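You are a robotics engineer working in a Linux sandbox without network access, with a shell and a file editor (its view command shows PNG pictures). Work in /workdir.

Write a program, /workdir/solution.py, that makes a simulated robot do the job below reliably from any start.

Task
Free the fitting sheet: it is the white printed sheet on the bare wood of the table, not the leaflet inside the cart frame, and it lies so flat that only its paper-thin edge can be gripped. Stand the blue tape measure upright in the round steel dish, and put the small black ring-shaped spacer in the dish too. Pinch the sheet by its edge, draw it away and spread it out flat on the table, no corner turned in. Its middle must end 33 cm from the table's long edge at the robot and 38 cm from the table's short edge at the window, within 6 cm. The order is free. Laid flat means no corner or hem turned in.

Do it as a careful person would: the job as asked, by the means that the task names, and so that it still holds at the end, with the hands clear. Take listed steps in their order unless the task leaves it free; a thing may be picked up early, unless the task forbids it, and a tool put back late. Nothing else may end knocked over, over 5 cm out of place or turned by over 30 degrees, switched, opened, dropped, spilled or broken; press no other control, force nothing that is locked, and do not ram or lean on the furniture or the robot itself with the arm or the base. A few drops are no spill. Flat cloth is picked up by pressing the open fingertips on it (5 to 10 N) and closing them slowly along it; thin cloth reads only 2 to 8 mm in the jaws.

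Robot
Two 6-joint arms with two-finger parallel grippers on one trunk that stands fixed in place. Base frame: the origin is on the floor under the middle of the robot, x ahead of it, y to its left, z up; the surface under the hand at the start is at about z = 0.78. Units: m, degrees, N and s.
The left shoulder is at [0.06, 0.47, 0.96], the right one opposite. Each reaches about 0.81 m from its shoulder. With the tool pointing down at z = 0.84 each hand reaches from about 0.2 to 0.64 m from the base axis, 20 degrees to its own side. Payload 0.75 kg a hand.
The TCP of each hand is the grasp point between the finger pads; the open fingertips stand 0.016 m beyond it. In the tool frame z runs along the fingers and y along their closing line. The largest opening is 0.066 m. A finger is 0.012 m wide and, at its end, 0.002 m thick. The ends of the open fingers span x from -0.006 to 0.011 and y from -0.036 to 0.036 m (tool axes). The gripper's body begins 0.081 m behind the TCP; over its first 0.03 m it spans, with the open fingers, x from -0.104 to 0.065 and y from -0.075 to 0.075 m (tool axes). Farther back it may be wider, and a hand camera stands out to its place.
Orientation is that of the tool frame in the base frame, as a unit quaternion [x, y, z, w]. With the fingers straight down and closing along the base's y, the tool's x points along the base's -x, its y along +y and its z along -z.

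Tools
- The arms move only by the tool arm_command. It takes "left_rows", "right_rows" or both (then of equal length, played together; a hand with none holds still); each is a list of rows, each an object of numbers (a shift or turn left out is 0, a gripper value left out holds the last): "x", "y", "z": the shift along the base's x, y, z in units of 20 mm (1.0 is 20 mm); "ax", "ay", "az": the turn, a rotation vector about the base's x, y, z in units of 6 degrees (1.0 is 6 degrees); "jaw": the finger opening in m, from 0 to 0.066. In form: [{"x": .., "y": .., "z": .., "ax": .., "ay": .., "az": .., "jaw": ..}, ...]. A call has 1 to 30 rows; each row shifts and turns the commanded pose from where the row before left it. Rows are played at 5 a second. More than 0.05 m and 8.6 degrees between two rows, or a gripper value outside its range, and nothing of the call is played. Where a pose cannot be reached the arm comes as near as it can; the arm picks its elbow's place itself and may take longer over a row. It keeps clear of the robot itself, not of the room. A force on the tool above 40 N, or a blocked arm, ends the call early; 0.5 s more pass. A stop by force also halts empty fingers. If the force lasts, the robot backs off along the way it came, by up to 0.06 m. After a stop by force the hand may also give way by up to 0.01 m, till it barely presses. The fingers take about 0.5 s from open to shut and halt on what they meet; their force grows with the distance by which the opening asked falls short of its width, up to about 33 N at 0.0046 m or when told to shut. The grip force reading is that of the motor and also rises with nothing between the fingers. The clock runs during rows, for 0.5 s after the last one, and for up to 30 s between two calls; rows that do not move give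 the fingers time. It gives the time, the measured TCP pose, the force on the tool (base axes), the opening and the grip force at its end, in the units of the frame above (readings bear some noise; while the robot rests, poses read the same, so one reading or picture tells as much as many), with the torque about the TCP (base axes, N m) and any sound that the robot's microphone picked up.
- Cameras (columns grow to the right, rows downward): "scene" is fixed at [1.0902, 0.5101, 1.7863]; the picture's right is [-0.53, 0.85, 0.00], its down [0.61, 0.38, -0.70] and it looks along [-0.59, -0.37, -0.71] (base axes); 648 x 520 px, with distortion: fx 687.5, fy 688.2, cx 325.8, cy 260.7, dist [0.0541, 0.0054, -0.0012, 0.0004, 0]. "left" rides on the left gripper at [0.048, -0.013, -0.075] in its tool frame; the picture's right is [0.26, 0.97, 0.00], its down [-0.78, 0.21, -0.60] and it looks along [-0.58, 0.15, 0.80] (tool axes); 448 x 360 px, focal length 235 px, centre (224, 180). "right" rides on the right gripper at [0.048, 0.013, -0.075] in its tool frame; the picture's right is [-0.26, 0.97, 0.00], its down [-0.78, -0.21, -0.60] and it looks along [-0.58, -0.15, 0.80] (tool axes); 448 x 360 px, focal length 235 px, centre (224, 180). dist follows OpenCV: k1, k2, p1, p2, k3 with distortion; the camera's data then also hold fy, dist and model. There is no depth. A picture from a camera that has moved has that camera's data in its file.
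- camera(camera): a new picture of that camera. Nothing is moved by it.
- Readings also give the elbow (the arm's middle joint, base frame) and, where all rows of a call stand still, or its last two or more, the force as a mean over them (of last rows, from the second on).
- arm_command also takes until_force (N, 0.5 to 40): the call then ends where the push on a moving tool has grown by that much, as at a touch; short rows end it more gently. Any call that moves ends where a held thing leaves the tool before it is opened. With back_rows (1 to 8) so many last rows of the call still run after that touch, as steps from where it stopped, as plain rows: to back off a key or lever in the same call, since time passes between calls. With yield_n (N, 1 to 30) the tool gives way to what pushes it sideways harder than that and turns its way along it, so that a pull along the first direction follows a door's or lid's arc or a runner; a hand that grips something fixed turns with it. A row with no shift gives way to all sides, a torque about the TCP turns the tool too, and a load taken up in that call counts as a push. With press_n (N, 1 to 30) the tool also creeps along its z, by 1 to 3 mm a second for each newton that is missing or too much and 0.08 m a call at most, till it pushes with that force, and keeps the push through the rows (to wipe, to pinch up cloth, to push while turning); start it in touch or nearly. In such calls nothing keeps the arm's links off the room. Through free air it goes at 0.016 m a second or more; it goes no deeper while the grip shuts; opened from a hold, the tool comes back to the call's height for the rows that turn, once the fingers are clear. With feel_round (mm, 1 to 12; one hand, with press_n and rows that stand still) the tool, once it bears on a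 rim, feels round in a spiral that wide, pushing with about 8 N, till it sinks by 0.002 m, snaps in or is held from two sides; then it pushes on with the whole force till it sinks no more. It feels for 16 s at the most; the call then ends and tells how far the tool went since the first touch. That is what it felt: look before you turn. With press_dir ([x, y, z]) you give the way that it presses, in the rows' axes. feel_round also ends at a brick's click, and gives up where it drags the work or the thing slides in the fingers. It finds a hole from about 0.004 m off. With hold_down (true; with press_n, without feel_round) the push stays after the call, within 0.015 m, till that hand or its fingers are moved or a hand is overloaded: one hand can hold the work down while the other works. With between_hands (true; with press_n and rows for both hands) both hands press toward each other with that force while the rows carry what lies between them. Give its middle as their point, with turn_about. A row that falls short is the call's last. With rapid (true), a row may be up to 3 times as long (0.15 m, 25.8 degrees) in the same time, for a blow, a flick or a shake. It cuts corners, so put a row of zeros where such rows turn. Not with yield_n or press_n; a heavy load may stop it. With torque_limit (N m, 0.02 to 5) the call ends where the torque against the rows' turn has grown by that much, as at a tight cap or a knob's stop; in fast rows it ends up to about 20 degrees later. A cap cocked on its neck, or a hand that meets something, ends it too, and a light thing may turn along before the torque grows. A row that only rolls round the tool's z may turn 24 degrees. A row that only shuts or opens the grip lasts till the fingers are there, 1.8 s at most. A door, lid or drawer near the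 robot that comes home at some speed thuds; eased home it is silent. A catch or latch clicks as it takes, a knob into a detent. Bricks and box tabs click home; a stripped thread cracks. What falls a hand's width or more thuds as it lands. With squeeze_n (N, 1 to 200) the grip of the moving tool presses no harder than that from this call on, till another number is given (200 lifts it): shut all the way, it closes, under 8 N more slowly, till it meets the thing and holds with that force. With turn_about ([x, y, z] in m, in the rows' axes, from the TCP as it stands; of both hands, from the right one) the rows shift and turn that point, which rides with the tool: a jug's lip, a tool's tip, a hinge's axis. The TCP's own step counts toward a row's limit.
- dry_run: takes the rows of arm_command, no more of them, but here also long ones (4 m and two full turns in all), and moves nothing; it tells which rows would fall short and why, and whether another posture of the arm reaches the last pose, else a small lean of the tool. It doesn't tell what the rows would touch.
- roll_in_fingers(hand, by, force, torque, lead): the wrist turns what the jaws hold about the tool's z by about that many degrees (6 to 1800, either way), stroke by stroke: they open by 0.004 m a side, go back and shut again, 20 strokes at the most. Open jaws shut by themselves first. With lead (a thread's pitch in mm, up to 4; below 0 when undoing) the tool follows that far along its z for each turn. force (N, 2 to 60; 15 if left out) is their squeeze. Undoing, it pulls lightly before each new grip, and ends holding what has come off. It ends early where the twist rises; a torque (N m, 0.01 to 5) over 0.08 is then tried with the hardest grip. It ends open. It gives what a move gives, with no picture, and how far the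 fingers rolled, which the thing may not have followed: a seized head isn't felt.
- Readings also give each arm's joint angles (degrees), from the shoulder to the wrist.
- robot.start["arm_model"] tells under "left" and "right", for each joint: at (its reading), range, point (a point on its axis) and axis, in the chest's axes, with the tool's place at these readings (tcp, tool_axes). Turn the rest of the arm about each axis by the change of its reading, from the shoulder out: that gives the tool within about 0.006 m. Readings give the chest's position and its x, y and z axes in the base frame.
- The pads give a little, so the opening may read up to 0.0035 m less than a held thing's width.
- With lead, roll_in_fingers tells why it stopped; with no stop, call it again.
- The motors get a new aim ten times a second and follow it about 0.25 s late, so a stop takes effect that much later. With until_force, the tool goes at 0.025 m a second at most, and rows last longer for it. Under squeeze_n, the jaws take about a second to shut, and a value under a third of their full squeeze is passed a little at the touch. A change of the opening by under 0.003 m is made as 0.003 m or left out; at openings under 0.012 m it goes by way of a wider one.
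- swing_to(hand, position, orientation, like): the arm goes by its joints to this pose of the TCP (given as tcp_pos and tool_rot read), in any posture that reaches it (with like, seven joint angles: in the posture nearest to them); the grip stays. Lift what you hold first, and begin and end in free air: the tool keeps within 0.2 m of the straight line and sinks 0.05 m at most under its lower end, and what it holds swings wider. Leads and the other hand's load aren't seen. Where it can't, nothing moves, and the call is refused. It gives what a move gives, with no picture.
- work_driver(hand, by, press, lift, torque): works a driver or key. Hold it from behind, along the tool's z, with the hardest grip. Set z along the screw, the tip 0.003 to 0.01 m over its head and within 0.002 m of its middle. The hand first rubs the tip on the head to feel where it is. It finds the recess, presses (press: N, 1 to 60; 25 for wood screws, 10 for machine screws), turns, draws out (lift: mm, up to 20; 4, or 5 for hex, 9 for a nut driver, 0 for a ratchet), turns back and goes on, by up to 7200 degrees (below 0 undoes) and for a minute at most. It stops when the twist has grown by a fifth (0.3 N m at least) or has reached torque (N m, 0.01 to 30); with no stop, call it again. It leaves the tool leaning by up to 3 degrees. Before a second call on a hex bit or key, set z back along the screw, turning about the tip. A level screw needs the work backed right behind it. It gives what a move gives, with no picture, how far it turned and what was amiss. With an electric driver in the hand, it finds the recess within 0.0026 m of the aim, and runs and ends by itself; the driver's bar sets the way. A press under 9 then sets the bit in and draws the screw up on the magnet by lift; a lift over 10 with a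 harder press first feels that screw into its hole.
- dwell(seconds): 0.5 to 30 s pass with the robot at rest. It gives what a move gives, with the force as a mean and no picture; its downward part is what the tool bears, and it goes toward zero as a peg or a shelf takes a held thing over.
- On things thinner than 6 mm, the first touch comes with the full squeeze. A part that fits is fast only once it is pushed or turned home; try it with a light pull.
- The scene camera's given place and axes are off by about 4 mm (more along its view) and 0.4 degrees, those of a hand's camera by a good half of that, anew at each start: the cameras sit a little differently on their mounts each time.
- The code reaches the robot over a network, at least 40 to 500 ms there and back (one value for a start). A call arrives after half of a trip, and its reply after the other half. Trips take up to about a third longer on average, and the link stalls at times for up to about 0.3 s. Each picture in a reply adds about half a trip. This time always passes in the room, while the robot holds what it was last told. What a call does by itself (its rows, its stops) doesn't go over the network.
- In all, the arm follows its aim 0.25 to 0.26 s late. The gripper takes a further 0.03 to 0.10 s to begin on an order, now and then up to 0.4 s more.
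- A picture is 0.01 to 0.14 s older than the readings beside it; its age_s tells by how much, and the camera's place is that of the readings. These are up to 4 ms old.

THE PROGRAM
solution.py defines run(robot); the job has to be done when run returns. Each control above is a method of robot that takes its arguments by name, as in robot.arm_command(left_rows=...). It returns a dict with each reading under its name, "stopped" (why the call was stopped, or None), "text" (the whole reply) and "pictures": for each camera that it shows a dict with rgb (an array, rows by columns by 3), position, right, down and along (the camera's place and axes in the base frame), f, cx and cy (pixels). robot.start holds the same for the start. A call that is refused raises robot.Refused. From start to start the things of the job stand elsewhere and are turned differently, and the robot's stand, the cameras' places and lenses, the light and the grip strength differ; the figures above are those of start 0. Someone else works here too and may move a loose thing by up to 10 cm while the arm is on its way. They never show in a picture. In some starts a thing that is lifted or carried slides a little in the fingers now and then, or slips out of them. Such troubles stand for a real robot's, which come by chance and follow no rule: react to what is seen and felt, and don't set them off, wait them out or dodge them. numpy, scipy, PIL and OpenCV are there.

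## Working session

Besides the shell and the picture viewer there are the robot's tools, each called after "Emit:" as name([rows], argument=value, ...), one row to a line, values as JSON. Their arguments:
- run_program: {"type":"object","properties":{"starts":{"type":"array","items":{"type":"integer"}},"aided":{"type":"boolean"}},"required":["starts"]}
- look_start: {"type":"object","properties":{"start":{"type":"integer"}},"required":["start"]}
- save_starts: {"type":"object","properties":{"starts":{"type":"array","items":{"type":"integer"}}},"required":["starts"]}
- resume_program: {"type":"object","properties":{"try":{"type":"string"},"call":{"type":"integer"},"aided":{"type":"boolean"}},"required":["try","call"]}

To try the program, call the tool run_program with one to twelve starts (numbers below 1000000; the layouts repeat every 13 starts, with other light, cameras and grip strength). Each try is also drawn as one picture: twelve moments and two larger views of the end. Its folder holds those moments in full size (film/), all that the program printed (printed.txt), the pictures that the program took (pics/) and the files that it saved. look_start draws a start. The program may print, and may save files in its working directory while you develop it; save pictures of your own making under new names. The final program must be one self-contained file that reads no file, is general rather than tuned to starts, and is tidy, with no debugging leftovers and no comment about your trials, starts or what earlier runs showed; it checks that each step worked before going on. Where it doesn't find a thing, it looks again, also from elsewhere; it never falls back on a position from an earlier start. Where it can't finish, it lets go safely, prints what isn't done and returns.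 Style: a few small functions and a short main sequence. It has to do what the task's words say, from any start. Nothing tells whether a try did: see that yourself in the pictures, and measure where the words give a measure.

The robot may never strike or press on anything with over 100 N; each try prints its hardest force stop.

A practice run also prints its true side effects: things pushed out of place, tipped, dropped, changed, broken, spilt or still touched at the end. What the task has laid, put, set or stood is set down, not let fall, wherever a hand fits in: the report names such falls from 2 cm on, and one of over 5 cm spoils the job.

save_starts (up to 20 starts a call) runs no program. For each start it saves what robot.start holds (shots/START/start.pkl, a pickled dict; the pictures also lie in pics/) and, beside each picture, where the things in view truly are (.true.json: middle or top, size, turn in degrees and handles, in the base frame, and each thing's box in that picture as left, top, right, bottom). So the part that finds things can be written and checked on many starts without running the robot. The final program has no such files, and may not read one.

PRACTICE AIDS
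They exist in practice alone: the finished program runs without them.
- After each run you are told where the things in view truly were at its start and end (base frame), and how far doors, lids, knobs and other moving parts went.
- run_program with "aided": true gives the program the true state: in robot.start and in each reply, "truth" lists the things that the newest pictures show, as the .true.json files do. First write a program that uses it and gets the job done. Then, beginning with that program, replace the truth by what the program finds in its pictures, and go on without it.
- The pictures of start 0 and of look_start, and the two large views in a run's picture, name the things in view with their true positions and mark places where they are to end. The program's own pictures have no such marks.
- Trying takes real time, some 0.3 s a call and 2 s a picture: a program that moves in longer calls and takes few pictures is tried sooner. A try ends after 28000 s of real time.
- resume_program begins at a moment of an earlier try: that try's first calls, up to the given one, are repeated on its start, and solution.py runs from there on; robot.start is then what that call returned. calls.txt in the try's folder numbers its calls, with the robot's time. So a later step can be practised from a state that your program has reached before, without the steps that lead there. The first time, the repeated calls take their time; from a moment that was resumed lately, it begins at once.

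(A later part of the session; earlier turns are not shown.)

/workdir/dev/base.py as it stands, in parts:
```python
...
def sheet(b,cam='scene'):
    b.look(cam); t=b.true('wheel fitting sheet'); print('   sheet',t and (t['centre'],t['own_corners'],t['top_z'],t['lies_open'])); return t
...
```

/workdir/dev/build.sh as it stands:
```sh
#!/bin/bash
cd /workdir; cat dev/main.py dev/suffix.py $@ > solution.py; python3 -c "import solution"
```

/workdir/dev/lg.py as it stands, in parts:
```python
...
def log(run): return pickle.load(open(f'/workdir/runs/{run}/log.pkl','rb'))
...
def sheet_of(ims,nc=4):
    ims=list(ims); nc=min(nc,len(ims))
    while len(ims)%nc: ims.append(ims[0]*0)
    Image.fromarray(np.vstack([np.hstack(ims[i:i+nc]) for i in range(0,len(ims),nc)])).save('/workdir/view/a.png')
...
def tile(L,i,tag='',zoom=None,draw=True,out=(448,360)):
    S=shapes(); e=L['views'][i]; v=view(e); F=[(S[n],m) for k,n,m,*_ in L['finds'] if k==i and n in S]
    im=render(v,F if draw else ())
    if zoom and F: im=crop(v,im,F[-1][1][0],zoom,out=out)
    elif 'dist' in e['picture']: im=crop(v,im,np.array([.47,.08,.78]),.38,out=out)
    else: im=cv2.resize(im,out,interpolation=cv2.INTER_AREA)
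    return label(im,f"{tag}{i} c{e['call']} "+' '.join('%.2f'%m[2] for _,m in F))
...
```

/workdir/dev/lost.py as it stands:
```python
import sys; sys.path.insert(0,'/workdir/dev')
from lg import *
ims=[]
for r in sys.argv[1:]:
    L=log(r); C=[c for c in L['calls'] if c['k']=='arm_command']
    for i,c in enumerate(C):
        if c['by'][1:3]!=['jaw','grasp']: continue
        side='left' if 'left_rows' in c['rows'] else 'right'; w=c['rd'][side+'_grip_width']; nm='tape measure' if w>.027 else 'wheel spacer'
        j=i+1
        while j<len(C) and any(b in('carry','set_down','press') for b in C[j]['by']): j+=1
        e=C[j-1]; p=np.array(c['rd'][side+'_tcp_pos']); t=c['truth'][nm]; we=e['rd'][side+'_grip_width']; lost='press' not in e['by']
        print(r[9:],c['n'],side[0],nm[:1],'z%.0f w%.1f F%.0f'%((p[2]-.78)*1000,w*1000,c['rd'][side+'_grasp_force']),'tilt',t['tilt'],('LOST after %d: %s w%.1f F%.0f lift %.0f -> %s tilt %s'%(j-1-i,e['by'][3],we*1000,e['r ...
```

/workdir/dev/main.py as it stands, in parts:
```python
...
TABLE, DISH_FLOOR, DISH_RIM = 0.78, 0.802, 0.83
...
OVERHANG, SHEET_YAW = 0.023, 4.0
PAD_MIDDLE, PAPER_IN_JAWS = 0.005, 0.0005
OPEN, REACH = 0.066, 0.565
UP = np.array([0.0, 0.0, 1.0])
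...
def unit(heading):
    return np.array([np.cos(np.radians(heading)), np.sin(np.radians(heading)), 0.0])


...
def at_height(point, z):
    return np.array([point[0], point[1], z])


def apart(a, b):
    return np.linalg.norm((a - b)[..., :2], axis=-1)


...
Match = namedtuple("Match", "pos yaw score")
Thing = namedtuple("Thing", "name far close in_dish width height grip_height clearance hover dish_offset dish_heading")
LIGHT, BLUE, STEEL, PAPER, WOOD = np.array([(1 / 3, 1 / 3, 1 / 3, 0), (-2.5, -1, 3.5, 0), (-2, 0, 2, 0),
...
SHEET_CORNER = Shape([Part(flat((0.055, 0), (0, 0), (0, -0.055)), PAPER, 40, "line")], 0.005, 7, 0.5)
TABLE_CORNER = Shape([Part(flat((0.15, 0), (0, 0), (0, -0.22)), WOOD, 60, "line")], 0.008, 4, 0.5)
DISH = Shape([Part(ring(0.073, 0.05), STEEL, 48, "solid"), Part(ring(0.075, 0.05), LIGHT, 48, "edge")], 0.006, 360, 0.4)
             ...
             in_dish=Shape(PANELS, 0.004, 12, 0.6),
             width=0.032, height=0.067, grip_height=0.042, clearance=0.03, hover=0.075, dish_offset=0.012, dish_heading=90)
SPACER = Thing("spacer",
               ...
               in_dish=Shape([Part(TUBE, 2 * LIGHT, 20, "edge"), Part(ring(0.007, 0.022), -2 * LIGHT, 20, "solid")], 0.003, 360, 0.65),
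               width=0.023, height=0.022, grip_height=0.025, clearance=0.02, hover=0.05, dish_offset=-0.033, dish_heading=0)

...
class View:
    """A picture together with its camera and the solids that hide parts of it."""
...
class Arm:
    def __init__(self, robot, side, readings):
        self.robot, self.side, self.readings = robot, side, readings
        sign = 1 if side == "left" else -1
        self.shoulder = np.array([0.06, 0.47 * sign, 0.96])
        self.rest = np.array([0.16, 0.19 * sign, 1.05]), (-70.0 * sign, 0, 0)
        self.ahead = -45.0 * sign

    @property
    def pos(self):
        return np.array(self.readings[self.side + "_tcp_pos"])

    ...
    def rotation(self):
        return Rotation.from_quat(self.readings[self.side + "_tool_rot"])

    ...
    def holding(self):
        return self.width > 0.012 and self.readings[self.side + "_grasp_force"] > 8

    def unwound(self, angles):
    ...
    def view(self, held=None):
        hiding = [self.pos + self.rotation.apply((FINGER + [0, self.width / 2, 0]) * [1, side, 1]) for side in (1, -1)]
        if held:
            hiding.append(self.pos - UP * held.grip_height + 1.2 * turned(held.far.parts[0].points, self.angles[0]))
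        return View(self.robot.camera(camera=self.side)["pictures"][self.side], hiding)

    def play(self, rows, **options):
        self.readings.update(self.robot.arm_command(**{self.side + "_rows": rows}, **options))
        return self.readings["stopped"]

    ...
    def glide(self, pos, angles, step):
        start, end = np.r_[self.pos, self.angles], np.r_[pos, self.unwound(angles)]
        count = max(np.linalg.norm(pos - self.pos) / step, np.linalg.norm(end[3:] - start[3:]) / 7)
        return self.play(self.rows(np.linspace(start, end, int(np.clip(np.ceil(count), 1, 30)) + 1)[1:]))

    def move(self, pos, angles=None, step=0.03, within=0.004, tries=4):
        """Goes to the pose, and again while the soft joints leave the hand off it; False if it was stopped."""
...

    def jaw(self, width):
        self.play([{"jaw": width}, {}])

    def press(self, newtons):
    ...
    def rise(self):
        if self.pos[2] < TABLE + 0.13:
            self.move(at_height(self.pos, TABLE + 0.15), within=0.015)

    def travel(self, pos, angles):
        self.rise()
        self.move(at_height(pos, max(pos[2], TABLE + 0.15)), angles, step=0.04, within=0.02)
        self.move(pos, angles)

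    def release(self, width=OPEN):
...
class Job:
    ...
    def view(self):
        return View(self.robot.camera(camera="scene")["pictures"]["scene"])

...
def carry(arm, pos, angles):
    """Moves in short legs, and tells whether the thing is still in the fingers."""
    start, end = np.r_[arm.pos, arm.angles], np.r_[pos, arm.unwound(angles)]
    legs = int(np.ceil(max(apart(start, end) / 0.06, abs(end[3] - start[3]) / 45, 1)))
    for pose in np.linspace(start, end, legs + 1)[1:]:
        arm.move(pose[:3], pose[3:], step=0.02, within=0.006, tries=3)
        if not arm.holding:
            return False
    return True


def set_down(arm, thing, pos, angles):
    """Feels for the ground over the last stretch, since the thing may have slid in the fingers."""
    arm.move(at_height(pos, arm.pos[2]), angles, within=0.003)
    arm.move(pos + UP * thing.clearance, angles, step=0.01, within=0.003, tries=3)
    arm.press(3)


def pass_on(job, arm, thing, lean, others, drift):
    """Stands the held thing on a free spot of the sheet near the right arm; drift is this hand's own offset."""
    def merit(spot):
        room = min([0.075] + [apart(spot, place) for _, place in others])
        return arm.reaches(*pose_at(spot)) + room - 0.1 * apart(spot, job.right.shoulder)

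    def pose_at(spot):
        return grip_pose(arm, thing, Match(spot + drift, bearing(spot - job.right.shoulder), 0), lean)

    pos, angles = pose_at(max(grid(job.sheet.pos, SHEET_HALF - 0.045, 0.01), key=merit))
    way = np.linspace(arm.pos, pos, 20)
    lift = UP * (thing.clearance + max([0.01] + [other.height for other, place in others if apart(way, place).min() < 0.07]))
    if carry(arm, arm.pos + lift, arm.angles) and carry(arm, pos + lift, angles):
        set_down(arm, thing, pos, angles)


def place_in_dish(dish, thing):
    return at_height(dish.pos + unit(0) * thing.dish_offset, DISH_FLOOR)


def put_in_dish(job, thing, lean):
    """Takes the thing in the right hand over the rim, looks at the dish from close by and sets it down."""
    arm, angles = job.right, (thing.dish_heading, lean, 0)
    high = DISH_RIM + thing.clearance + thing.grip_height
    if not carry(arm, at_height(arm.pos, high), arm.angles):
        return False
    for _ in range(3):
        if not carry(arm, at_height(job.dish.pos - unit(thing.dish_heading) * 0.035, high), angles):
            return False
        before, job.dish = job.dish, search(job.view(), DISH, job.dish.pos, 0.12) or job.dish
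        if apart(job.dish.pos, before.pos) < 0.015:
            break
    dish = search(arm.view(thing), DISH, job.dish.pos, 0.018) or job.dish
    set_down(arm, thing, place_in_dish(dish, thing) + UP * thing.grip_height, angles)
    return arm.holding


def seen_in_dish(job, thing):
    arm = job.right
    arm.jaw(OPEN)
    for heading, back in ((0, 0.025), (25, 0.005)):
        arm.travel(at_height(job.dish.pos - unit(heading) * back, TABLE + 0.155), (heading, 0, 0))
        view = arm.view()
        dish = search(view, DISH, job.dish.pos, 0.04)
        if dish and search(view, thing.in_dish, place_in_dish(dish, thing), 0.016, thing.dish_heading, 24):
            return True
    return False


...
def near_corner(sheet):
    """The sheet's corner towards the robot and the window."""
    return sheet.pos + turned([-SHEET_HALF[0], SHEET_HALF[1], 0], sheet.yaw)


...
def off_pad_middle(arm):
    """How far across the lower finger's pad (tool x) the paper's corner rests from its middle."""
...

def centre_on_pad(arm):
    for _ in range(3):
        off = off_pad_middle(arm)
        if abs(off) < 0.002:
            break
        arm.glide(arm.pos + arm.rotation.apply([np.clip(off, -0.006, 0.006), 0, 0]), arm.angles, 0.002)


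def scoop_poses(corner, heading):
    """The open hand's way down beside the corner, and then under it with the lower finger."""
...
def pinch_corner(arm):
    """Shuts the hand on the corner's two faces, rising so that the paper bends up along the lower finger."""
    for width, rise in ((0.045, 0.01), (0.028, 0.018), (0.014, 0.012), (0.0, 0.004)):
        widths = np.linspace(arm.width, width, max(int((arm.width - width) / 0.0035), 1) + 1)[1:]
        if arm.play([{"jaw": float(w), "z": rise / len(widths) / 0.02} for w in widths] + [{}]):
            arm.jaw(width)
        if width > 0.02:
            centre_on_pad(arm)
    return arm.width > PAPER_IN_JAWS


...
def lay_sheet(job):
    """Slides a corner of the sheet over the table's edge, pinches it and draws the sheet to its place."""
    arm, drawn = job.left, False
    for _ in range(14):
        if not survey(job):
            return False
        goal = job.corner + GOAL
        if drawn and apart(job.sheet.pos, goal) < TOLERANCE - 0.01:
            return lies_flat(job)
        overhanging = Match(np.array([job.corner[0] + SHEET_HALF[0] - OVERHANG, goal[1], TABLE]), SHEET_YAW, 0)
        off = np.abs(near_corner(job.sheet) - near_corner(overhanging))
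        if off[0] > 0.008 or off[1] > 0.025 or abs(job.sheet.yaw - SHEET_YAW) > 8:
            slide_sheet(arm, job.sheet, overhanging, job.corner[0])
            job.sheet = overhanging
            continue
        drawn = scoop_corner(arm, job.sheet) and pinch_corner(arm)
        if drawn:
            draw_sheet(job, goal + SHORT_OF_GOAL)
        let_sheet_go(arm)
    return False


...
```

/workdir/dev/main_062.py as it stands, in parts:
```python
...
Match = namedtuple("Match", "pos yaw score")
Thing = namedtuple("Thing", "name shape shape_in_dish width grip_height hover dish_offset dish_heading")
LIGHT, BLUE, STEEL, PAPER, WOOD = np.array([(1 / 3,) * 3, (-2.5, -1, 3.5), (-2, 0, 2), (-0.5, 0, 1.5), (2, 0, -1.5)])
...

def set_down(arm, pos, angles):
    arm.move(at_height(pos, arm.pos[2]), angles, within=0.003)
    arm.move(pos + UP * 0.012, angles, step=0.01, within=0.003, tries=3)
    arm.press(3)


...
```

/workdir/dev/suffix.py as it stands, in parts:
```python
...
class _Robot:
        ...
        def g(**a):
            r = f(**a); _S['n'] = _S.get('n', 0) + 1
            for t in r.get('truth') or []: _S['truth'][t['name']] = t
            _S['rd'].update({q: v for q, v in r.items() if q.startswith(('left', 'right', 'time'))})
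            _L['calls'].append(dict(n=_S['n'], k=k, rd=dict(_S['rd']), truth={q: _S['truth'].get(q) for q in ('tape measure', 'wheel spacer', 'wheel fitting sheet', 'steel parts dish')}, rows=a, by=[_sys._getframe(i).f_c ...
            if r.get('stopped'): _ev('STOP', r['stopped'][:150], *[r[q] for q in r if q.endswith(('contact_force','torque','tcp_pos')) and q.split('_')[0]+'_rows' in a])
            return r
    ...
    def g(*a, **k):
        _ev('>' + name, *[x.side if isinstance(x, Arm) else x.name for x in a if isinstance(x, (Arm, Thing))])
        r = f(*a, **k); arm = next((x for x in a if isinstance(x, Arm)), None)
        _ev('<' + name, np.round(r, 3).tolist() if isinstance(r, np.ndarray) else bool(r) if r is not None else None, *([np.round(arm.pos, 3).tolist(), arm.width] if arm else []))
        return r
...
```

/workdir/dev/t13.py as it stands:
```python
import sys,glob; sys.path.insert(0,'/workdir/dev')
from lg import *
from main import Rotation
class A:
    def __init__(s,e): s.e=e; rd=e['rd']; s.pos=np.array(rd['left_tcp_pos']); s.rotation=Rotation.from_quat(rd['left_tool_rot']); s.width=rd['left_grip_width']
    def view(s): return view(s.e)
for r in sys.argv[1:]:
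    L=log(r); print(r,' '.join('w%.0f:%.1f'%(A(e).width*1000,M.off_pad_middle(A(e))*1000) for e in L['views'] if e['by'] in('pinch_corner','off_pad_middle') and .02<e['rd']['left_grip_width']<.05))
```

```bash
cd /workdir && ls runs | tail -30; ls runs/071_start111; grep -v ' see ' runs/071_start111/events.txt | head -70
```

```text
058_start4
059_start3
060_start8
061_start1
061_start11
061_start2
061_start3
061_start4
061_start8
062_start11
062_start4
063_start3
064_start3
065_start3
066_start3
067_start3
068_start8
069_start104
069_start109
069_start110
069_start111
069_start113
069_start114
069_start116
070_start116
071_start110
071_start111
071_start113
071_start114
071_start116
calls.txt
events.txt
film
film.png
log.pkl
pics
printed.txt
solution.py
6 6 >stow spacer
10 6 >hover left spacer
15 16 <hover True [0.455, 0.081, 0.851] 0.066
15 16 >grasp left spacer
22 22 <grasp True [0.471, 0.054, 0.807] 0.0214
22 22 >pass_on left spacer
28 29 >set_down left spacer
33 37 <set_down None [0.341, 0.029, 0.806] 0.0213
33 37 <pass_on None [0.341, 0.029, 0.806] 0.0213
42 44 >hover right spacer
53 56 <hover True [0.334, -0.009, 0.84] 0.066
53 56 >grasp right spacer
59 62 <grasp True [0.35, 0.024, 0.796] 0.023
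59 62 >put_in_dish spacer
61 64 <put_in_dish False
68 70 >hover right spacer
78 82 <hover True [0.327, -0.008, 0.845] 0.066
78 82 >grasp right spacer
86 89 <grasp True [0.341, 0.024, 0.796] 0.0213
86 89 >put_in_dish spacer
94 96 >set_down right spacer
99 103 <set_down None [0.351, -0.147, 0.83] 0.0213
99 103 <put_in_dish True
102 108 >seen_in_dish spacer
107 112 <seen_in_dish True
107 112 <stow True
107 112 >stow tape measure
111 115 >hover left tape measure
123 130 <hover True [0.421, 0.116, 0.899] 0.066
123 130 >grasp left tape measure
130 137 <grasp True [0.455, 0.145, 0.828] 0.0316
130 137 >pass_on left tape measure
135 144 STOP stopped in row 5 (left hand): the held thing left the tool; the commanded pose is now the measured one [0.4105, 0.0919, 0.8722] [-0.7, -1.8, 1.3] [0.27, 0.13, 0.0]
135 144 <pass_on None [0.41, 0.092, 0.872] 0.0
141 149 >hover left tape measure
152 162 <hover True [0.374, 0.108, 0.904] 0.0658
152 162 >grasp left tape measure
160 170 <grasp True [0.414, 0.102, 0.831] 0.0316
160 170 >pass_on left tape measure
166 179 >set_down left tape measure
170 186 <set_down None [0.342, 0.026, 0.844] 0.0316
170 186 <pass_on None [0.342, 0.026, 0.844] 0.0316
178 193 >hover right tape measure
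190 205 <hover True [0.326, -0.036, 0.885] 0.066
190 205 >grasp right tape measure
196 212 <grasp True [0.338, 0.011, 0.818] 0.0318
196 212 >put_in_dish tape measure
198 215 STOP stopped in row 2 (right hand): the held thing left the tool; the commanded pose is now the measured one [0.3401, 0.0134, 0.9041] [0.9, 2.5, 0.7] [-0.16, 0.23, 0.01]
198 215 <put_in_dish False
204 220 >hover right tape measure
215 232 <hover True [0.334, -0.056, 0.888] 0.066
215 232 >grasp right tape measure
222 239 <grasp True [0.329, -0.004, 0.816] 0.0316
222 239 >put_in_dish tape measure
231 248 >set_down right tape measure
237 257 <set_down None [0.394, -0.138, 0.84] 0.0316
237 257 <put_in_dish True
240 261 >seen_in_dish tape measure
246 270 <seen_in_dish True
246 270 <stow True
246 270 >seen_in_dish spacer
248 271 <seen_in_dish True
248 271 >seen_in_dish tape measure
250 272 <seen_in_dish True
250 272 >survey
255 280 <survey True
255 280 >slide_sheet left
264 295 <slide_sheet None [0.326, 0.138, 0.839] 0.0
264 295 >survey
271 304 <survey True
```

```bash
cd /workdir/dev && cat > t18.py <<'E'
import sys,glob,os; sys.path.insert(0,'/workdir/dev')
from lg import *
for r in sys.argv[1:]:
    L=log(r); C=L['calls']; g=None
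    for i,c in enumerate(C):
        if c['k']=='arm_command' and c['by'][1:3]==['jaw','grasp']: g=c
        if c['k']=='camera' and c['by'][1]=='put_in_dish' and c['rows']['camera']=='right':
            w=c['rd']['right_grip_width']; nm='tape measure' if w>.027 else 'wheel spacer'; t=c['truth'][nm]; h=.067 if w>.027 else .022
            z=c['rd']['right_tcp_pos'][2]; zg=g['rd']['right_tcp_pos'][2]
            e=[q for q in C[i:] if 'press' in q['by']]
            print(r[9:],c['n'],nm[:1],'true bottom over rim %.0f'%((t['top_z']-h-.83)*1000),'centre-based %.0f'%((t['centre'][2]-h/2-.83)*1000),'by grasp ref %.0f'%((z-zg+.78-.83)*1000),'nominal %.0f'%((z-(.042 if w>.027 else .025)-.83)*1000),'tilt',t['tilt'],'t since grasp %.1f'%(c['rd']['time']-g['rd']['time']))
E
cd /workdir && python3 dev/t18.py $(ls runs | grep -E '^0(69|71)')
python3 dev/lost.py $(ls runs | grep -E '^0(61|69|71)') | grep -o '[0-9]* [0-9]* [lr] [tw] z[-0-9]* w[0-9.]* F[0-9]* tilt [0-9.]* LOST.*'
grep -h TABLE_CORNER runs/0{61,62,69,71}*/events.txt | awk '{print $(NF)=="NO"?$(NF-1):$(NF)}' | sort | uniq -c | tr '\n' ' '
```

```text
      2 0.5       1 0.67      11 0.74      16 0.75      11 0.76       9 0.77       4 0.78       3 0.8       5 0.81       5 0.82       3 0.84       1 0.85       1 0.87      14 0.88 Traceback (most recent call last):
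  File "/workdir/dev/t18.py", line 11, in <module>
    print(r[9:],c['n'],nm[:1],'true bottom over rim %.0f'%((t['top_z']-h-.83)*1000),'centre-based %.0f'%((t['centre'][2]-h/2-.83)*1000),'by grasp ref %.0f'%((z-zg+.78-.83)*1000),'nominal %.0f'%((z-(.042 if w>.027 else .025)-.83)*1000),'tilt',t['tilt'],'t since grasp %.1f'%(c['rd']['time']-g['rd']['time']))
                                                            ~^^^^^^^^^
KeyError: 'top_z'
Traceback (most recent call last):
  File "/workdir/dev/lost.py", line 5, in <module>
    L=log(r); C=[c for c in L['calls'] if c['k']=='arm_command']
                            ~^^^^^^^^^
KeyError: 'calls'
```

```bash
cd /workdir/dev && python3 - <<'E'
from lg import *
L=log('071_start111'); c=L['calls'][90]
for k,v in c['truth'].items(): print(k,v)
E
cd /workdir; python3 dev/lost.py $(ls runs | grep -E '^0(69|71)') | grep -o '[0-9]* [lr] [tw] z[-0-9]* w[0-9.]* F[0-9]* tilt [0-9.]* LOST.*'
```

```text
tape measure {'name': 'tape measure', 'centre': [0.456, 0.156, 0.814], 'size': [0.072, 0.032, 0.067], 'yaw': 43.0, 'tilt': 1, 'foot_top_z': [0.78, 0.847]}
wheel spacer {'name': 'wheel spacer', 'centre': [0.344, -0.074, 0.871], 'size': [0.024, 0.024, 0.022], 'yaw': -136.0, 'tilt': 4, 'foot_top_z': [0.86, 0.883]}
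wheel fitting sheet {'name': 'wheel fitting sheet', 'centre': [0.415, 0.135, 0.78], 'corners': [[0.297, 0.269, 0.78], [0.317, -0.014, 0.78], [0.533, 0.001, 0.78], [0.513, 0.284, 0.78]], 'top_z': 0.78, 'own_corners': [[0.533, 0.001, 0.78], [0.513, 0.284, 0.78], [0.297, 0.269, 0.78], [0.317, -0.014, 0.78]], 'lies_open': 1.0}
steel parts dish {'name': 'steel parts dish', 'centre': [0.38, -0.14, 0.809], 'size': [0.15, 0.146, 0.042], 'yaw': 90.0, 'tilt': 0, 'foot_top_z': [0.788, 0.83]}
155 r w z25 w0.0 F25 tilt 0 LOST after 0: g w0.0 F25 lift 0 -> [0. 0. 0.] tilt 0
62 r w z25 w0.0 F25 tilt 0 LOST after 0: g w0.0 F25 lift 0 -> [0. 0. 0.] tilt 0
86 r w z25 w0.0 F26 tilt 0 LOST after 0: g w0.0 F26 lift 0 -> [0. 0. 0.] tilt 0
111 r w z25 w0.0 F25 tilt 0 LOST after 0: g w0.0 F25 lift 0 -> [0. 0. 0.] tilt 0
173 r w z24 w0.0 F26 tilt 0 LOST after 0: g w0.0 F26 lift 0 -> [0. 0. 0.] tilt 0
198 r w z26 w0.0 F24 tilt 0 LOST after 0: g w0.0 F24 lift 0 -> [0. 0. 0.] tilt 0
223 r w z25 w0.0 F26 tilt 0 LOST after 0: g w0.0 F26 lift 0 -> [0. 0. 0.] tilt 0
247 l t z46 w32.0 F33 tilt 0 LOST after 2: carry w0.0 F26 lift 45 -> [1. 1. 0.] tilt 1
307 r t z46 w31.6 F33 tilt 0 LOST after 1: carry w0.0 F26 lift 58 -> [-55.  -8. -18.] tilt 90
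361 l w z46 w0.0 F25 tilt 0 LOST after 0: g w0.0 F25 lift 0 -> [0. 0. 0.] tilt 0
403 l w z45 w0.0 F26 tilt 0 LOST after 0: g w0.0 F26 lift 0 -> [0. 0. 0.] tilt 0
455 l w z46 w0.0 F23 tilt 0 LOST after 0: g w0.0 F23 lift 0 -> [0. 0. 0.] tilt 0
502 l w z44 w0.0 F26 tilt 0 LOST after 0: g w0.0 F26 lift 0 -> [0. 0. 0.] tilt 0
643 l w z46 w0.0 F26 tilt 0 LOST after 0: g w0.0 F26 lift 0 -> [0. 0. 0.] tilt 0
103 l w z92 w0.0 F24 tilt 0 LOST after 0: g w0.0 F24 lift 0 -> [0. 0. 0.] tilt 0
59 r w z15 w23.0 F33 tilt 1 LOST after 2: carry w23.0 F0 lift 78 -> [-1.  2. 78.] tilt 2
130 l t z48 w31.6 F33 tilt 1 LOST after 5: carry w0.0 F26 lift 44 -> [-35. -46.   0.] tilt 1
196 r t z38 w31.8 F33 tilt 0 LOST after 2: carry w0.0 F24 lift 87 -> [-14. -17.   0.] tilt 1
90 l t z46 w31.7 F33 tilt 1 LOST after 5: carry w0.0 F25 lift 42 -> [  5. -62.   0.] tilt 0
160 l t z41 w32.2 F30 tilt 0 LOST after 3: carry w0.0 F23 lift 43 -> [  1. -44.   0.] tilt 1
214 r t z43 w31.7 F30 tilt 1 LOST after 2: carry w0.0 F22 lift 56 -> [-6. -9.  0.] tilt 1
65 r t z47 w31.6 F32 tilt 1 LOST after 2: carry w0.0 F26 lift 55 -> [ -1. -11.   0.] tilt 1
91 r t z46 w31.9 F33 tilt 1 LOST after 2: carry w32.8 F0 lift 80 -> [ 7. -4.  3.] tilt 4
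194 r w z25 w22.6 F33 tilt 1 LOST after 6: carry w22.3 F0 lift 73 -> [  -1. -157.   76.] tilt 3
```

```bash
cd /workdir && sed -i "s/t\['top_z'\]-h/t['foot_top_z'][0]/" dev/t18.py && python3 dev/t18.py $(ls runs | grep -E '^0(69|71)')
```

```text
104 33 w true bottom over rim 17 centre-based 17 by grasp ref 20 nominal 21 tilt 1 t since grasp 8.1
104 108 t true bottom over rim 23 centre-based 26 by grasp ref 33 nominal 36 tilt 4 t since grasp 8.1
109 34 w true bottom over rim 21 centre-based 22 by grasp ref 22 nominal 22 tilt 1 t since grasp 9.0
109 108 t true bottom over rim 29 centre-based 31 by grasp ref 32 nominal 36 tilt 2 t since grasp 9.1
110 275 t true bottom over rim 28 centre-based 30 by grasp ref 32 nominal 36 tilt 2 t since grasp 10.7
113 61 w true bottom over rim 22 centre-based 22 by grasp ref 23 nominal 22 tilt 2 t since grasp 8.1
113 133 t true bottom over rim 32 centre-based 33 by grasp ref 33 nominal 36 tilt 1 t since grasp 12.4
114 72 w true bottom over rim 16 centre-based 17 by grasp ref 21 nominal 20 tilt 2 t since grasp 9.0
114 189 t true bottom over rim 23 centre-based 27 by grasp ref 33 nominal 36 tilt 4 t since grasp 9.7
116 73 t true bottom over rim 27 centre-based 29 by grasp ref 32 nominal 36 tilt 3 t since grasp 8.0
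116 141 w true bottom over rim 22 centre-based 23 by grasp ref 20 nominal 20 tilt 3 t since grasp 6.8
110 31 w true bottom over rim 29 centre-based 29 by grasp ref 33 nominal 23 tilt 3 t since grasp 10.7
110 102 t true bottom over rim 31 centre-based 33 by grasp ref 35 nominal 32 tilt 2 t since grasp 10.9
111 94 w true bottom over rim 27 centre-based 28 by grasp ref 33 nominal 23 tilt 5 t since grasp 7.0
111 231 t true bottom over rim 37 centre-based 38 by grasp ref 38 nominal 32 tilt 1 t since grasp 8.4
113 60 w true bottom over rim 29 centre-based 29 by grasp ref 30 nominal 23 tilt 1 t since grasp 8.1
113 155 t true bottom over rim 39 centre-based 40 by grasp ref 40 nominal 32 tilt 2 t since grasp 9.4
114 72 w true bottom over rim 23 centre-based 23 by grasp ref 24 nominal 23 tilt 2 t since grasp 8.8
114 255 t true bottom over rim 30 centre-based 33 by grasp ref 31 nominal 33 tilt 2 t since grasp 9.8
116 126 t true bottom over rim 21 centre-based 24 by grasp ref 29 nominal 33 tilt 3 t since grasp 7.0
```

```bash
cd /workdir/dev && cp main.py main_071.py && python3 - <<'E'
s=open('main.py').read()
def rep(a,b,n=1):
    global s
    assert s.count(a)==n,(a,s.count(a))
    s=s.replace(a,b)
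# arm
rep('''        self.ahead = -45.0 * sign
''','''        self.ahead = -45.0 * sign
        self.home = [readings[side + key] for key in ("_tcp_pos", "_tool_rot", "_joint angles")]
        self.shut = False
''')
rep('''        return self.width > 0.012 and self.readings[self.side + "_grasp_force"] > 8
''','''        return self.shut and self.width > 0.012
''')
rep('''    def jaw(self, width):
        self.play([{"jaw": width}, {}])
''','''    def jaw(self, width):
        self.play([{"jaw": width}, {}])
''')
rep('''    def play(self, rows, **options):
''','''    def play(self, rows, **options):
        self.shut = next((row["jaw"] == 0 for row in reversed(rows) if "jaw" in row), self.shut)
''')
rep('''    def travel(self, pos, angles):
        self.rise()
        self.move(at_height(pos, max(pos[2], TABLE + 0.15)), angles, step=0.04, within=0.02)
        self.move(pos, angles)
''','''    def cross(self, pos, angles, within):
        """Moves through free air; an arm that its posture holds back unwinds to the first one and tries again."""
        self.rise()
        self.move(pos, angles, step=0.04, within=within)
        if np.linalg.norm(pos - self.pos) > 0.06:
            position, orientation, like = self.home
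            self.readings.update(self.robot.swing_to(hand=self.side, position=position, orientation=orientation, like=like))
            self.move(pos, angles, step=0.04, within=within)

    def travel(self, pos, angles):
        self.cross(at_height(pos, max(pos[2], TABLE + 0.15)), angles, 0.02)
        self.move(pos, angles)
''')
rep('''            self.rise()
            self.move(*self.rest, step=0.04, within=0.03)
''','''            self.cross(*self.rest, 0.03)
''')
rep('''WOOD, 60, "line")], 0.008, 4, 0.5)''','''WOOD, 60, "line")], 0.008, 4, 0.6)''')
# pinch
rep('''    view = arm.view()
    across, along''','''    view = View(arm.view().picture)
    across, along''')
rep('''def centre_on_pad(arm):
    for _ in range(3):
        off = off_pad_middle(arm)
        if abs(off) < 0.002:
            break
        arm.glide(arm.pos + arm.rotation.apply([np.clip(off, -0.006, 0.006), 0, 0]), arm.angles, 0.002)
''','''def centre_on_pad(arm):
    """Steps sideways till the corner rests on the middle of the pad; False if it is not on the pad at all."""
    for _ in range(3):
        off = off_pad_middle(arm)
        if not 0.002 <= abs(off) < 0.0135:
            break
        arm.glide(arm.pos + arm.rotation.apply([np.clip(off, -0.006, 0.006), 0, 0]), arm.angles, 0.002)
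    return abs(off) < 0.0135
''')
rep('''        if width > 0.02:
            centre_on_pad(arm)
''','''        if width > 0.02 and not centre_on_pad(arm):
            return False
''')
rep('''        off = np.abs(near_corner(job.sheet) - near_corner(overhanging))
        if off[0] > 0.008 or off[1] > 0.025 or abs(job.sheet.yaw - SHEET_YAW) > 8:
''','''        off = near_corner(job.sheet) - near_corner(overhanging)
        if not -0.015 < off[0] < 0.009 or abs(off[1]) > 0.025 or abs(job.sheet.yaw - SHEET_YAW) > 8:
''')
# carrying
rep('''apart(start, end) / 0.06, abs(end[3] - start[3]) / 45, 1)''','''apart(start, end) / 0.1, abs(end[3] - start[3]) / 60, 1)''')
rep('''    arm, angles = job.right, (thing.dish_heading, lean, 0)
    high = DISH_RIM + thing.clearance + thing.grip_height
    if not carry(arm, at_height(arm.pos, high), arm.angles):
        return False
    for _ in range(3):
        if not carry(arm, at_height(job.dish.pos - unit(thing.dish_heading) * 0.035, high), angles):
''','''    arm, angles = job.right, (thing.dish_heading, lean, 0)
    grip_height = arm.pos[2] - TABLE
    high = DISH_RIM + CLEARANCE + grip_height
    if not carry(arm, at_height(arm.pos, high), arm.angles):
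        return False
    for _ in range(3):
        if not carry(arm, at_height(place_in_dish(job.dish, thing), high), angles):
''')
rep('''place_in_dish(dish, thing) + UP * thing.grip_height, angles)''','''place_in_dish(dish, thing) + UP * grip_height, angles)''')
rep('''def set_down(arm, thing, pos, angles):''','''def set_down(arm, pos, angles):''')
rep('''set_down(arm, thing, ''','''set_down(arm, ''',2)
rep('''pos + UP * thing.clearance, angles, step=0.01''','''pos + UP * CLEARANCE, angles, step=0.01''')
rep('''UP * (thing.clearance + max([0.01]''','''UP * (CLEARANCE + max([0.005]''')
rep('''grip_height clearance hover''','''grip_height hover''')
rep(''' clearance=0.03,''',''); rep(''' clearance=0.02,''','')
rep('''OPEN, REACH = 0.066, 0.565''','''OPEN, REACH, CLEARANCE = 0.066, 0.565, 0.02''')
rep('''    way = np.linspace(arm.pos, pos, 20)
''','''    pos[2] = arm.pos[2]
    way = np.linspace(arm.pos, pos, 20)
''')
open('main.py','w').write(s)
E
sed -i 's/def view(s): return view(s.e)/def view(s): return view(s.e)/' t13.py
./build.sh && python3 t13.py 069_start104 069_start109 071_start111
```

```text
069_start104 w45:13.5 w45:14.5 w45:13.5 w28:15.0 w28:15.5 w28:15.5 w44:15.0 w44:15.0 w44:15.0 w28:15.5 w28:16.0 w28:16.0 w44:0.5 w28:-2.5 w28:-1.5 w45:-2.0 w28:-6.0 w28:-2.5 w28:1.0
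069_start109 w45:-3.0 w45:-1.0 w28:0.5
071_start111 w46:-7.0 w46:-9.5 w46:-9.5 w28:6.5 w28:-9.0 w28:-9.5 w45:-4.5 w45:-8.5 w45:-10.0 w28:-10.0 w28:-9.5 w28:-9.0 w45:-6.5 w45:-11.0 w45:-11.0 w28:-9.0 w28:-8.5 w28:-9.5 w45:-6.0 w45:-9.5 w45:-11.0 w28:-9.0 w28:-9.5 w28:-10.0 w45:-6.0 w45:-10.0 w45:-10.5 w28:-9.0 w28:-9.5 w28:-9.5 w45:-5.0 w45:-9.5 w45:-10.0 w28:7.5 w28:-9.5 w28:-9.0 w45:-6.0 w45:-10.0 w45:-11.0 w28:-9.5 w28:-9.5 w28:-9.0 w45:-5.5 w45:-9.0 w45:-11.5 w28:-9.5 w28:-9.0 w28:-9.5 w45:-4.5 w45:-9.5 w45:-12.5 w28:-8.5 w28:-10.0 w28:-9.5 w45:-6.5 w45:-10.5 w45:-10.0 w28:-8.5 w28:-9.0 w28:-10.0 w45:-5.5 w45:-8.5 w45:-11.5 w28:-9.0 w28:-9.0 w28:-9.5 w45:-7.5 w45:-9.5 w45:-10.0 w28:-9.5 w28:-10.0 w28:-10.0 w45:-9.0 w45:-12.0 w45:-9.5 w28:-9.0 w28:-9.0 w28:-10.0
```

Emit:
run_program(starts=[104,110,111,113,116], aided=true)

```text
start 104: the program ran to its end; ended at 228 s after 196 calls; force stops 0; side effects: none; picture: runs/072_start104/film.png
truly, at the start (base frame, m): tape measure middle [0.447, 0.099, 0.814], turned -138.0 degrees; parts dish top [0.38, -0.14, 0.802], turned 90.0 degrees; wheel spacer middle [0.373, 0.06, 0.791], turned -141.0 degrees; wheel fitting sheet middle [0.415, 0.135, 0.78], its own corners [[0.533, 0.001, 0.78], [0.513, 0.284, 0.78], [0.297, 0.269, 0.78], [0.317, -0.014, 0.78]], 100% lying open; assembly table right end top [0.61, 0.14, 0.78], turned 90.0 degrees; steel parts dish middle [0.38, -0.14, 0.809], turned 90.0 degrees; lock nut middle [0.513, -0.218, 0.849], turned 90.0 degrees; lock nut middle [0.333, -0.542, 0.849], turned 90.0 degrees
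truly, at the end (base frame, m): tape measure middle [0.39, -0.137, 0.836], turned 87.0 degrees; wheel spacer middle [0.342, -0.14, 0.813], turned 157.0 degrees; wheel fitting sheet middle [0.584, 0.152, 0.78], its own corners [[0.701, 0.017, 0.78], [0.683, 0.301, 0.78], [0.468, 0.287, 0.785], [0.486, 0.003, 0.78]], 100% lying open; assembly table right end top [0.61, 0.14, 0.78], turned 90.0 degrees; steel parts dish middle [0.38, -0.14, 0.809], turned 90.0 degrees; lock nut middle [0.513, -0.218, 0.849], turned 90.0 degrees; lock nut middle [0.333, -0.542, 0.849], turned 90.0 degrees
hov+ gra+ set put+ see+ sto+ hov+ gra+ set pas hov+ gra+ set put+ see+ sto+ see+ see+ sur+ sli sur+ sco+ pin+ dra sur+ lie+ stops 0

start 110: the program ran to its end; ended at 314 s after 201 calls; force stops 0; side effects: none; picture: runs/072_start110/film.png
truly, at the start (base frame, m): tape measure middle [0.367, 0.173, 0.814], turned 39.0 degrees; parts dish top [0.38, -0.14, 0.802], turned 90.0 degrees; wheel spacer middle [0.377, 0.079, 0.791], turned 33.0 degrees; wheel fitting sheet middle [0.415, 0.135, 0.78], its own corners [[0.533, 0.001, 0.78], [0.513, 0.284, 0.78], [0.297, 0.269, 0.78], [0.317, -0.014, 0.78]], 100% lying open; assembly table right end top [0.61, 0.14, 0.78], turned 90.0 degrees; steel parts dish middle [0.38, -0.14, 0.809], turned 90.0 degrees; lock nut middle [0.512, -0.218, 0.849], turned 90.0 degrees
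truly, at the end (base frame, m): tape measure middle [0.396, -0.121, 0.836], turned -84.0 degrees; wheel spacer middle [0.339, -0.124, 0.813], turned -18.0 degrees; wheel fitting sheet middle [0.584, 0.158, 0.78], its own corners [[0.706, 0.028, 0.78], [0.677, 0.31, 0.78], [0.462, 0.288, 0.78], [0.491, 0.005, 0.78]], 100% lying open; assembly table right end top [0.61, 0.14, 0.78], turned 90.0 degrees; steel parts dish middle [0.377, -0.133, 0.809], turned 96.0 degrees; lock nut middle [0.512, -0.218, 0.849], turned 90.0 degrees
hov+ gra+ set put+ see+ sto+ hov+ gra+ set pas hov+ gra+ set put+ see+ sto+ see+ see+ sur+ sli sur+ sco+ pin+ dra sur+ lie+ stops 0

start 111: the program ran to its end; ended at 299 s after 265 calls; force stops 0; side effects: none; picture: runs/072_start111/film.png
truly, at the start (base frame, m): tape measure middle [0.456, 0.156, 0.814], turned 43.0 degrees; parts dish top [0.38, -0.14, 0.802], turned 90.0 degrees; wheel spacer middle [0.474, 0.057, 0.791], turned -69.0 degrees; wheel fitting sheet middle [0.415, 0.135, 0.78], its own corners [[0.533, 0.001, 0.78], [0.513, 0.284, 0.78], [0.297, 0.269, 0.78], [0.317, -0.014, 0.78]], 100% lying open; assembly table right end top [0.61, 0.14, 0.78], turned 90.0 degrees; steel parts dish middle [0.38, -0.14, 0.809], turned 90.0 degrees; lock nut middle [0.512, -0.218, 0.849], turned 90.0 degrees
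truly, at the end (base frame, m): tape measure middle [0.398, -0.131, 0.836], turned -92.0 degrees; wheel spacer middle [0.347, -0.142, 0.813], turned -135.0 degrees; wheel fitting sheet middle [0.576, 0.143, 0.78], its own corners [[0.69, 0.006, 0.78], [0.677, 0.29, 0.78], [0.461, 0.28, 0.78], [0.474, -0.004, 0.78]], 100% lying open; assembly table right end top [0.61, 0.14, 0.78], turned 90.0 degrees; steel parts dish middle [0.379, -0.141, 0.809], turned 89.0 degrees; lock nut middle [0.512, -0.218, 0.849], turned 90.0 degrees
hov+ gra+ set pas hov+ gra+ set put+ see+ sto+ hov+ gra+ set pas hov+ gra+ set put+ see+ sto+ see+ see+ sur+ sli sur+ sco- sur+ sco+ pin+ dra sur+ lie+ stops 0

start 113: the program ran to its end; ended at 380 s after 287 calls; force stops 0; side effects: none; picture: runs/072_start113/film.png
truly, at the start (base frame, m): tape measure middle [0.349, 0.246, 0.814], turned -165.0 degrees; parts dish top [0.38, -0.14, 0.802], turned 90.0 degrees; wheel spacer middle [0.364, 0.129, 0.791], turned -128.0 degrees; wheel fitting sheet middle [0.415, 0.135, 0.78], its own corners [[0.533, 0.001, 0.78], [0.513, 0.284, 0.78], [0.297, 0.269, 0.78], [0.317, -0.014, 0.78]], 100% lying open; assembly table right end top [0.61, 0.14, 0.78], turned 90.0 degrees; steel parts dish middle [0.38, -0.14, 0.809], turned 90.0 degrees; lock nut middle [0.512, -0.218, 0.849], turned 90.0 degrees; tow handle middle [0.763, 0.4, 0.793], turned 90.0 degrees; rubber mallet middle [0.9, 0.245, 0.809], turned -177.0 degrees
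truly, at the end (base frame, m): tape measure middle [0.397, -0.132, 0.836], turned 89.0 degrees; wheel spacer middle [0.345, -0.141, 0.813], turned 158.0 degrees; wheel fitting sheet middle [0.586, 0.15, 0.78], its own corners [[0.705, 0.017, 0.78], [0.682, 0.301, 0.78], [0.467, 0.283, 0.78], [0.49, 0.0, 0.78]], 100% lying open; assembly table right end top [0.61, 0.14, 0.78], turned 90.0 degrees; steel parts dish middle [0.379, -0.141, 0.809], turned 92.0 degrees; lock nut middle [0.512, -0.218, 0.849], turned 90.0 degrees
hov+ gra+ set pas hov+ gra+ set put+ see+ sto+ hov+ gra+ set pas hov+ gra+ set put+ see+ sto+ see+ see+ sur+ sli sur+ sco+ pin- sur+ sco+ pin- sur+ sco+ pin+ dra sur+ lie+ stops 0

start 116: the program ran to its end; ended at 261 s after 244 calls; force stops 0; side effects: none; picture: runs/072_start116/film.png
truly, at the start (base frame, m): tape measure middle [0.423, 0.082, 0.814], turned -57.0 degrees; parts dish top [0.38, -0.14, 0.802], turned 90.0 degrees; wheel spacer middle [0.459, 0.16, 0.791], turned 158.0 degrees; wheel fitting sheet middle [0.415, 0.135, 0.78], its own corners [[0.533, 0.001, 0.78], [0.513, 0.284, 0.78], [0.297, 0.269, 0.78], [0.317, -0.014, 0.78]], 100% lying open; assembly table right end top [0.61, 0.14, 0.78], turned 90.0 degrees; steel parts dish middle [0.38, -0.14, 0.809], turned 90.0 degrees; lock nut middle [0.512, -0.218, 0.849], turned 90.0 degrees
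truly, at the end (base frame, m): tape measure middle [0.385, -0.122, 0.836], turned -87.0 degrees; parts dish top [0.38, -0.14, 0.802], turned 90.0 degrees; wheel spacer middle [0.349, -0.143, 0.813], turned 66.0 degrees; wheel fitting sheet middle [0.581, 0.15, 0.78], its own corners [[0.703, 0.02, 0.78], [0.674, 0.302, 0.78], [0.459, 0.281, 0.78], [0.488, -0.002, 0.78]], 100% lying open; assembly table right end top [0.61, 0.14, 0.78], turned 90.0 degrees; steel parts dish middle [0.38, -0.14, 0.809], turned 90.0 degrees; lock nut middle [0.512, -0.218, 0.849], turned 90.0 degrees
hov+ gra+ set pas hov+ gra+ set put+ see+ sto+ hov+ gra+ set pas hov+ gra+ set put+ see+ sto+ see+ see+ sur+ sli sur+ sco+ pin+ dra sur+ lie+ stops 0
```

```bash
cd /workdir && python3 dev/t18.py $(ls runs | grep -E '^072'); python3 dev/t13.py $(ls runs | grep -E '^072'); cat > dev/t19.py <<'E'
import sys; sys.path.insert(0,'/workdir/dev')
from lg import *
for r in sys.argv[1:]:
    L=log(r); last=None
    for c in L['calls']:
        d=c['truth']['steel parts dish']
        if not d: continue
        k=(d['centre'][:2],d['yaw'])
        if last and k!=last: print(r,c['n'],c['by'][:3],last,k,np.round(c['rd']['right_tcp_pos'],3),c['rd']['right_grip_width'])
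        last=k
E
python3 dev/t19.py $(ls runs | grep -E '^072'); grep -B8 -A1 'scoop_corner False' runs/072_start111/events.txt; grep ' see .*DISH' runs/072_start110/events.txt
```

```text
104 32 w true bottom over rim 22 centre-based 22 by grasp ref 24 nominal 17 tilt 1 t since grasp 8.8
104 103 t true bottom over rim 21 centre-based 23 by grasp ref 23 nominal 26 tilt 1 t since grasp 6.5
110 31 w true bottom over rim 21 centre-based 22 by grasp ref 25 nominal 15 tilt 3 t since grasp 10.7
110 103 t true bottom over rim 18 centre-based 19 by grasp ref 21 nominal 9 tilt 2 t since grasp 7.9
111 63 w true bottom over rim 17 centre-based 18 by grasp ref 23 nominal 15 tilt 4 t since grasp 6.4
111 144 t true bottom over rim 19 centre-based 21 by grasp ref 20 nominal 16 tilt 3 t since grasp 8.0
113 57 w true bottom over rim 21 centre-based 21 by grasp ref 22 nominal 15 tilt 1 t since grasp 7.4
113 121 t true bottom over rim 19 centre-based 22 by grasp ref 21 nominal 23 tilt 2 t since grasp 7.3
116 73 t true bottom over rim 14 centre-based 17 by grasp ref 19 nominal 25 tilt 3 t since grasp 7.5
116 144 w true bottom over rim 22 centre-based 23 by grasp ref 20 nominal 20 tilt 3 t since grasp 6.3
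072_start104 w45:-3.0 w45:0.0 w28:-3.5 w28:-0.5
072_start110 w45:-3.0 w45:-2.0 w28:-5.0 w28:1.0
072_start111 w45:-5.5 w45:-0.5 w28:-5.0 w28:-0.5
072_start113 w45:-4.0 w45:0.0 w28:9.5 w28:8.0 w28:-1.5 w45:-4.5 w45:0.0 w28:5.5 w28:4.0 w28:-0.5 w45:0.5 w28:0.0
072_start116 w45:-11.0 w45:-9.5 w45:6.0 w28:1.5
072_start110 36 ['play', 'jaw', 'release'] ([0.38, -0.14], 90.0) ([0.377, -0.14], 86.0) [ 0.352 -0.138  0.822] 0.0451
072_start110 37 ['play', 'glide', 'move'] ([0.377, -0.14], 86.0) ([0.377, -0.133], 96.0) [ 0.323 -0.139  0.859] 0.0456
072_start111 69 ['play', 'glide', 'move'] ([0.38, -0.14], 90.0) ([0.379, -0.141], 89.0) [ 0.33  -0.15   0.863] 0.0451
072_start113 64 ['play', 'jaw', 'release'] ([0.38, -0.14], 90.0) ([0.379, -0.141], 92.0) [ 0.344 -0.138  0.82 ] 0.0451
177 202 see 43 SHEET [0.362, 0.145] 4 0.87 
181 207 see 44 SHEET_CORNER [0.246, 0.285] 0 0.88 
181 207 see 44 TABLE_CORNER [0.299, 0.527] -4 0.77 
181 207 <survey True
181 207 >scoop_corner left
186 213 see 45 SHEET_CORNER [0.241, 0.285] 0 0.91 
192 217 see 46 SHEET_CORNER [0.235, 0.285] -2 0.92 
197 221 see 47 SHEET_CORNER [0.229, 0.283] -2 0.91 
201 225 <scoop_corner False [0.247, 0.275, 0.799] 0.06
204 230 >survey
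4 6 see 1 DISH [0.384, -0.139] 0 0.67 
7 6 see 4 DISH [0.384, -0.139] 0 0.68 
30 43 see 11 DISH [0.384, -0.139] 0 0.65 
31 43 see 12 DISH [0.381, -0.148] 0 0.37 NO
43 64 see 13 DISH [0.371, -0.144] 0 0.47 
45 68 see 14 DISH [0.381, -0.132] 0 0.69 
76 121 see 20 DISH [0.381, -0.132] 0 0.69 
102 157 see 27 DISH [0.381, -0.132] 0 0.64 
103 157 see 28 DISH [0.372, -0.14] 0 0.31 NO
116 181 see 29 DISH [0.371, -0.144] 0 0.59 
118 183 see 30 DISH [0.372, -0.144] 0 0.57 
122 187 see 31 DISH [0.372, -0.143] 0 0.57 
```

```bash
cd /workdir && cat > dev/t20.py <<'E'
import sys; sys.path.insert(0,'/workdir/dev')
from lg import *
ims=[]
for r in sys.argv[1:]:
    L=log(r)
    for i,e in enumerate(L['views']):
        if e['by']=='put_in_dish' and 'dist' not in e['picture']:
            F=[m for k,n,m,*_ in L['finds'] if k==i]; 
            nxt=[(k,m) for k,n,m,*_ in L['finds'] if k>i and n=='DISH' and L['views'][k]['by']=='seen_in_dish']
            print(r,i,'%.2f'%F[0][2],np.round(F[0][0][:2],3),'later',np.round(nxt[0][1][0][:2],3) if nxt else '')
            ims.append(tile(L,i,r[9:]+' '))
sheet_of(ims[:12],4)
E
python3 dev/t20.py $(ls runs | grep -E '^071');python3 dev/t20.py $(ls runs | grep -E '^072')
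```

```text
071_start110 12 0.36 [ 0.38  -0.148] later [ 0.374 -0.15 ]
071_start110 28 0.28 [ 0.377 -0.147] later [ 0.374 -0.148]
071_start111 28 0.46 [ 0.383 -0.149] later [ 0.385 -0.161]
071_start111 59 0.33 [ 0.38  -0.151] later [ 0.382 -0.157]
071_start113 19 0.48 [ 0.378 -0.138] later [ 0.381 -0.138]
071_start113 40 0.23 [ 0.38  -0.139] later [ 0.381 -0.138]
071_start114 21 0.45 [ 0.377 -0.083] later [ 0.381 -0.087]
071_start114 62 0.38 [ 0.381 -0.089] later [ 0.381 -0.086]
071_start116 37 0.34 [ 0.382 -0.143] later [ 0.37  -0.143]
072_start104 12 0.52 [ 0.38  -0.138] later [ 0.383 -0.14 ]
072_start104 27 0.27 [ 0.383 -0.135] later [ 0.384 -0.14 ]
072_start110 12 0.37 [ 0.381 -0.148] later [ 0.371 -0.144]
072_start110 28 0.31 [ 0.372 -0.14 ] later [ 0.371 -0.144]
072_start111 20 0.46 [ 0.384 -0.147] later [ 0.38  -0.157]
072_start111 37 0.26 [ 0.379 -0.157] later [ 0.382 -0.16 ]
072_start113 19 0.46 [ 0.378 -0.138] later [ 0.38  -0.139]
072_start113 34 0.31 [ 0.382 -0.138] later [ 0.38  -0.139]
072_start116 21 0.29 [ 0.385 -0.133] later [ 0.37  -0.143]
072_start116 37 0.48 [ 0.373 -0.152] later [ 0.37  -0.143]
```

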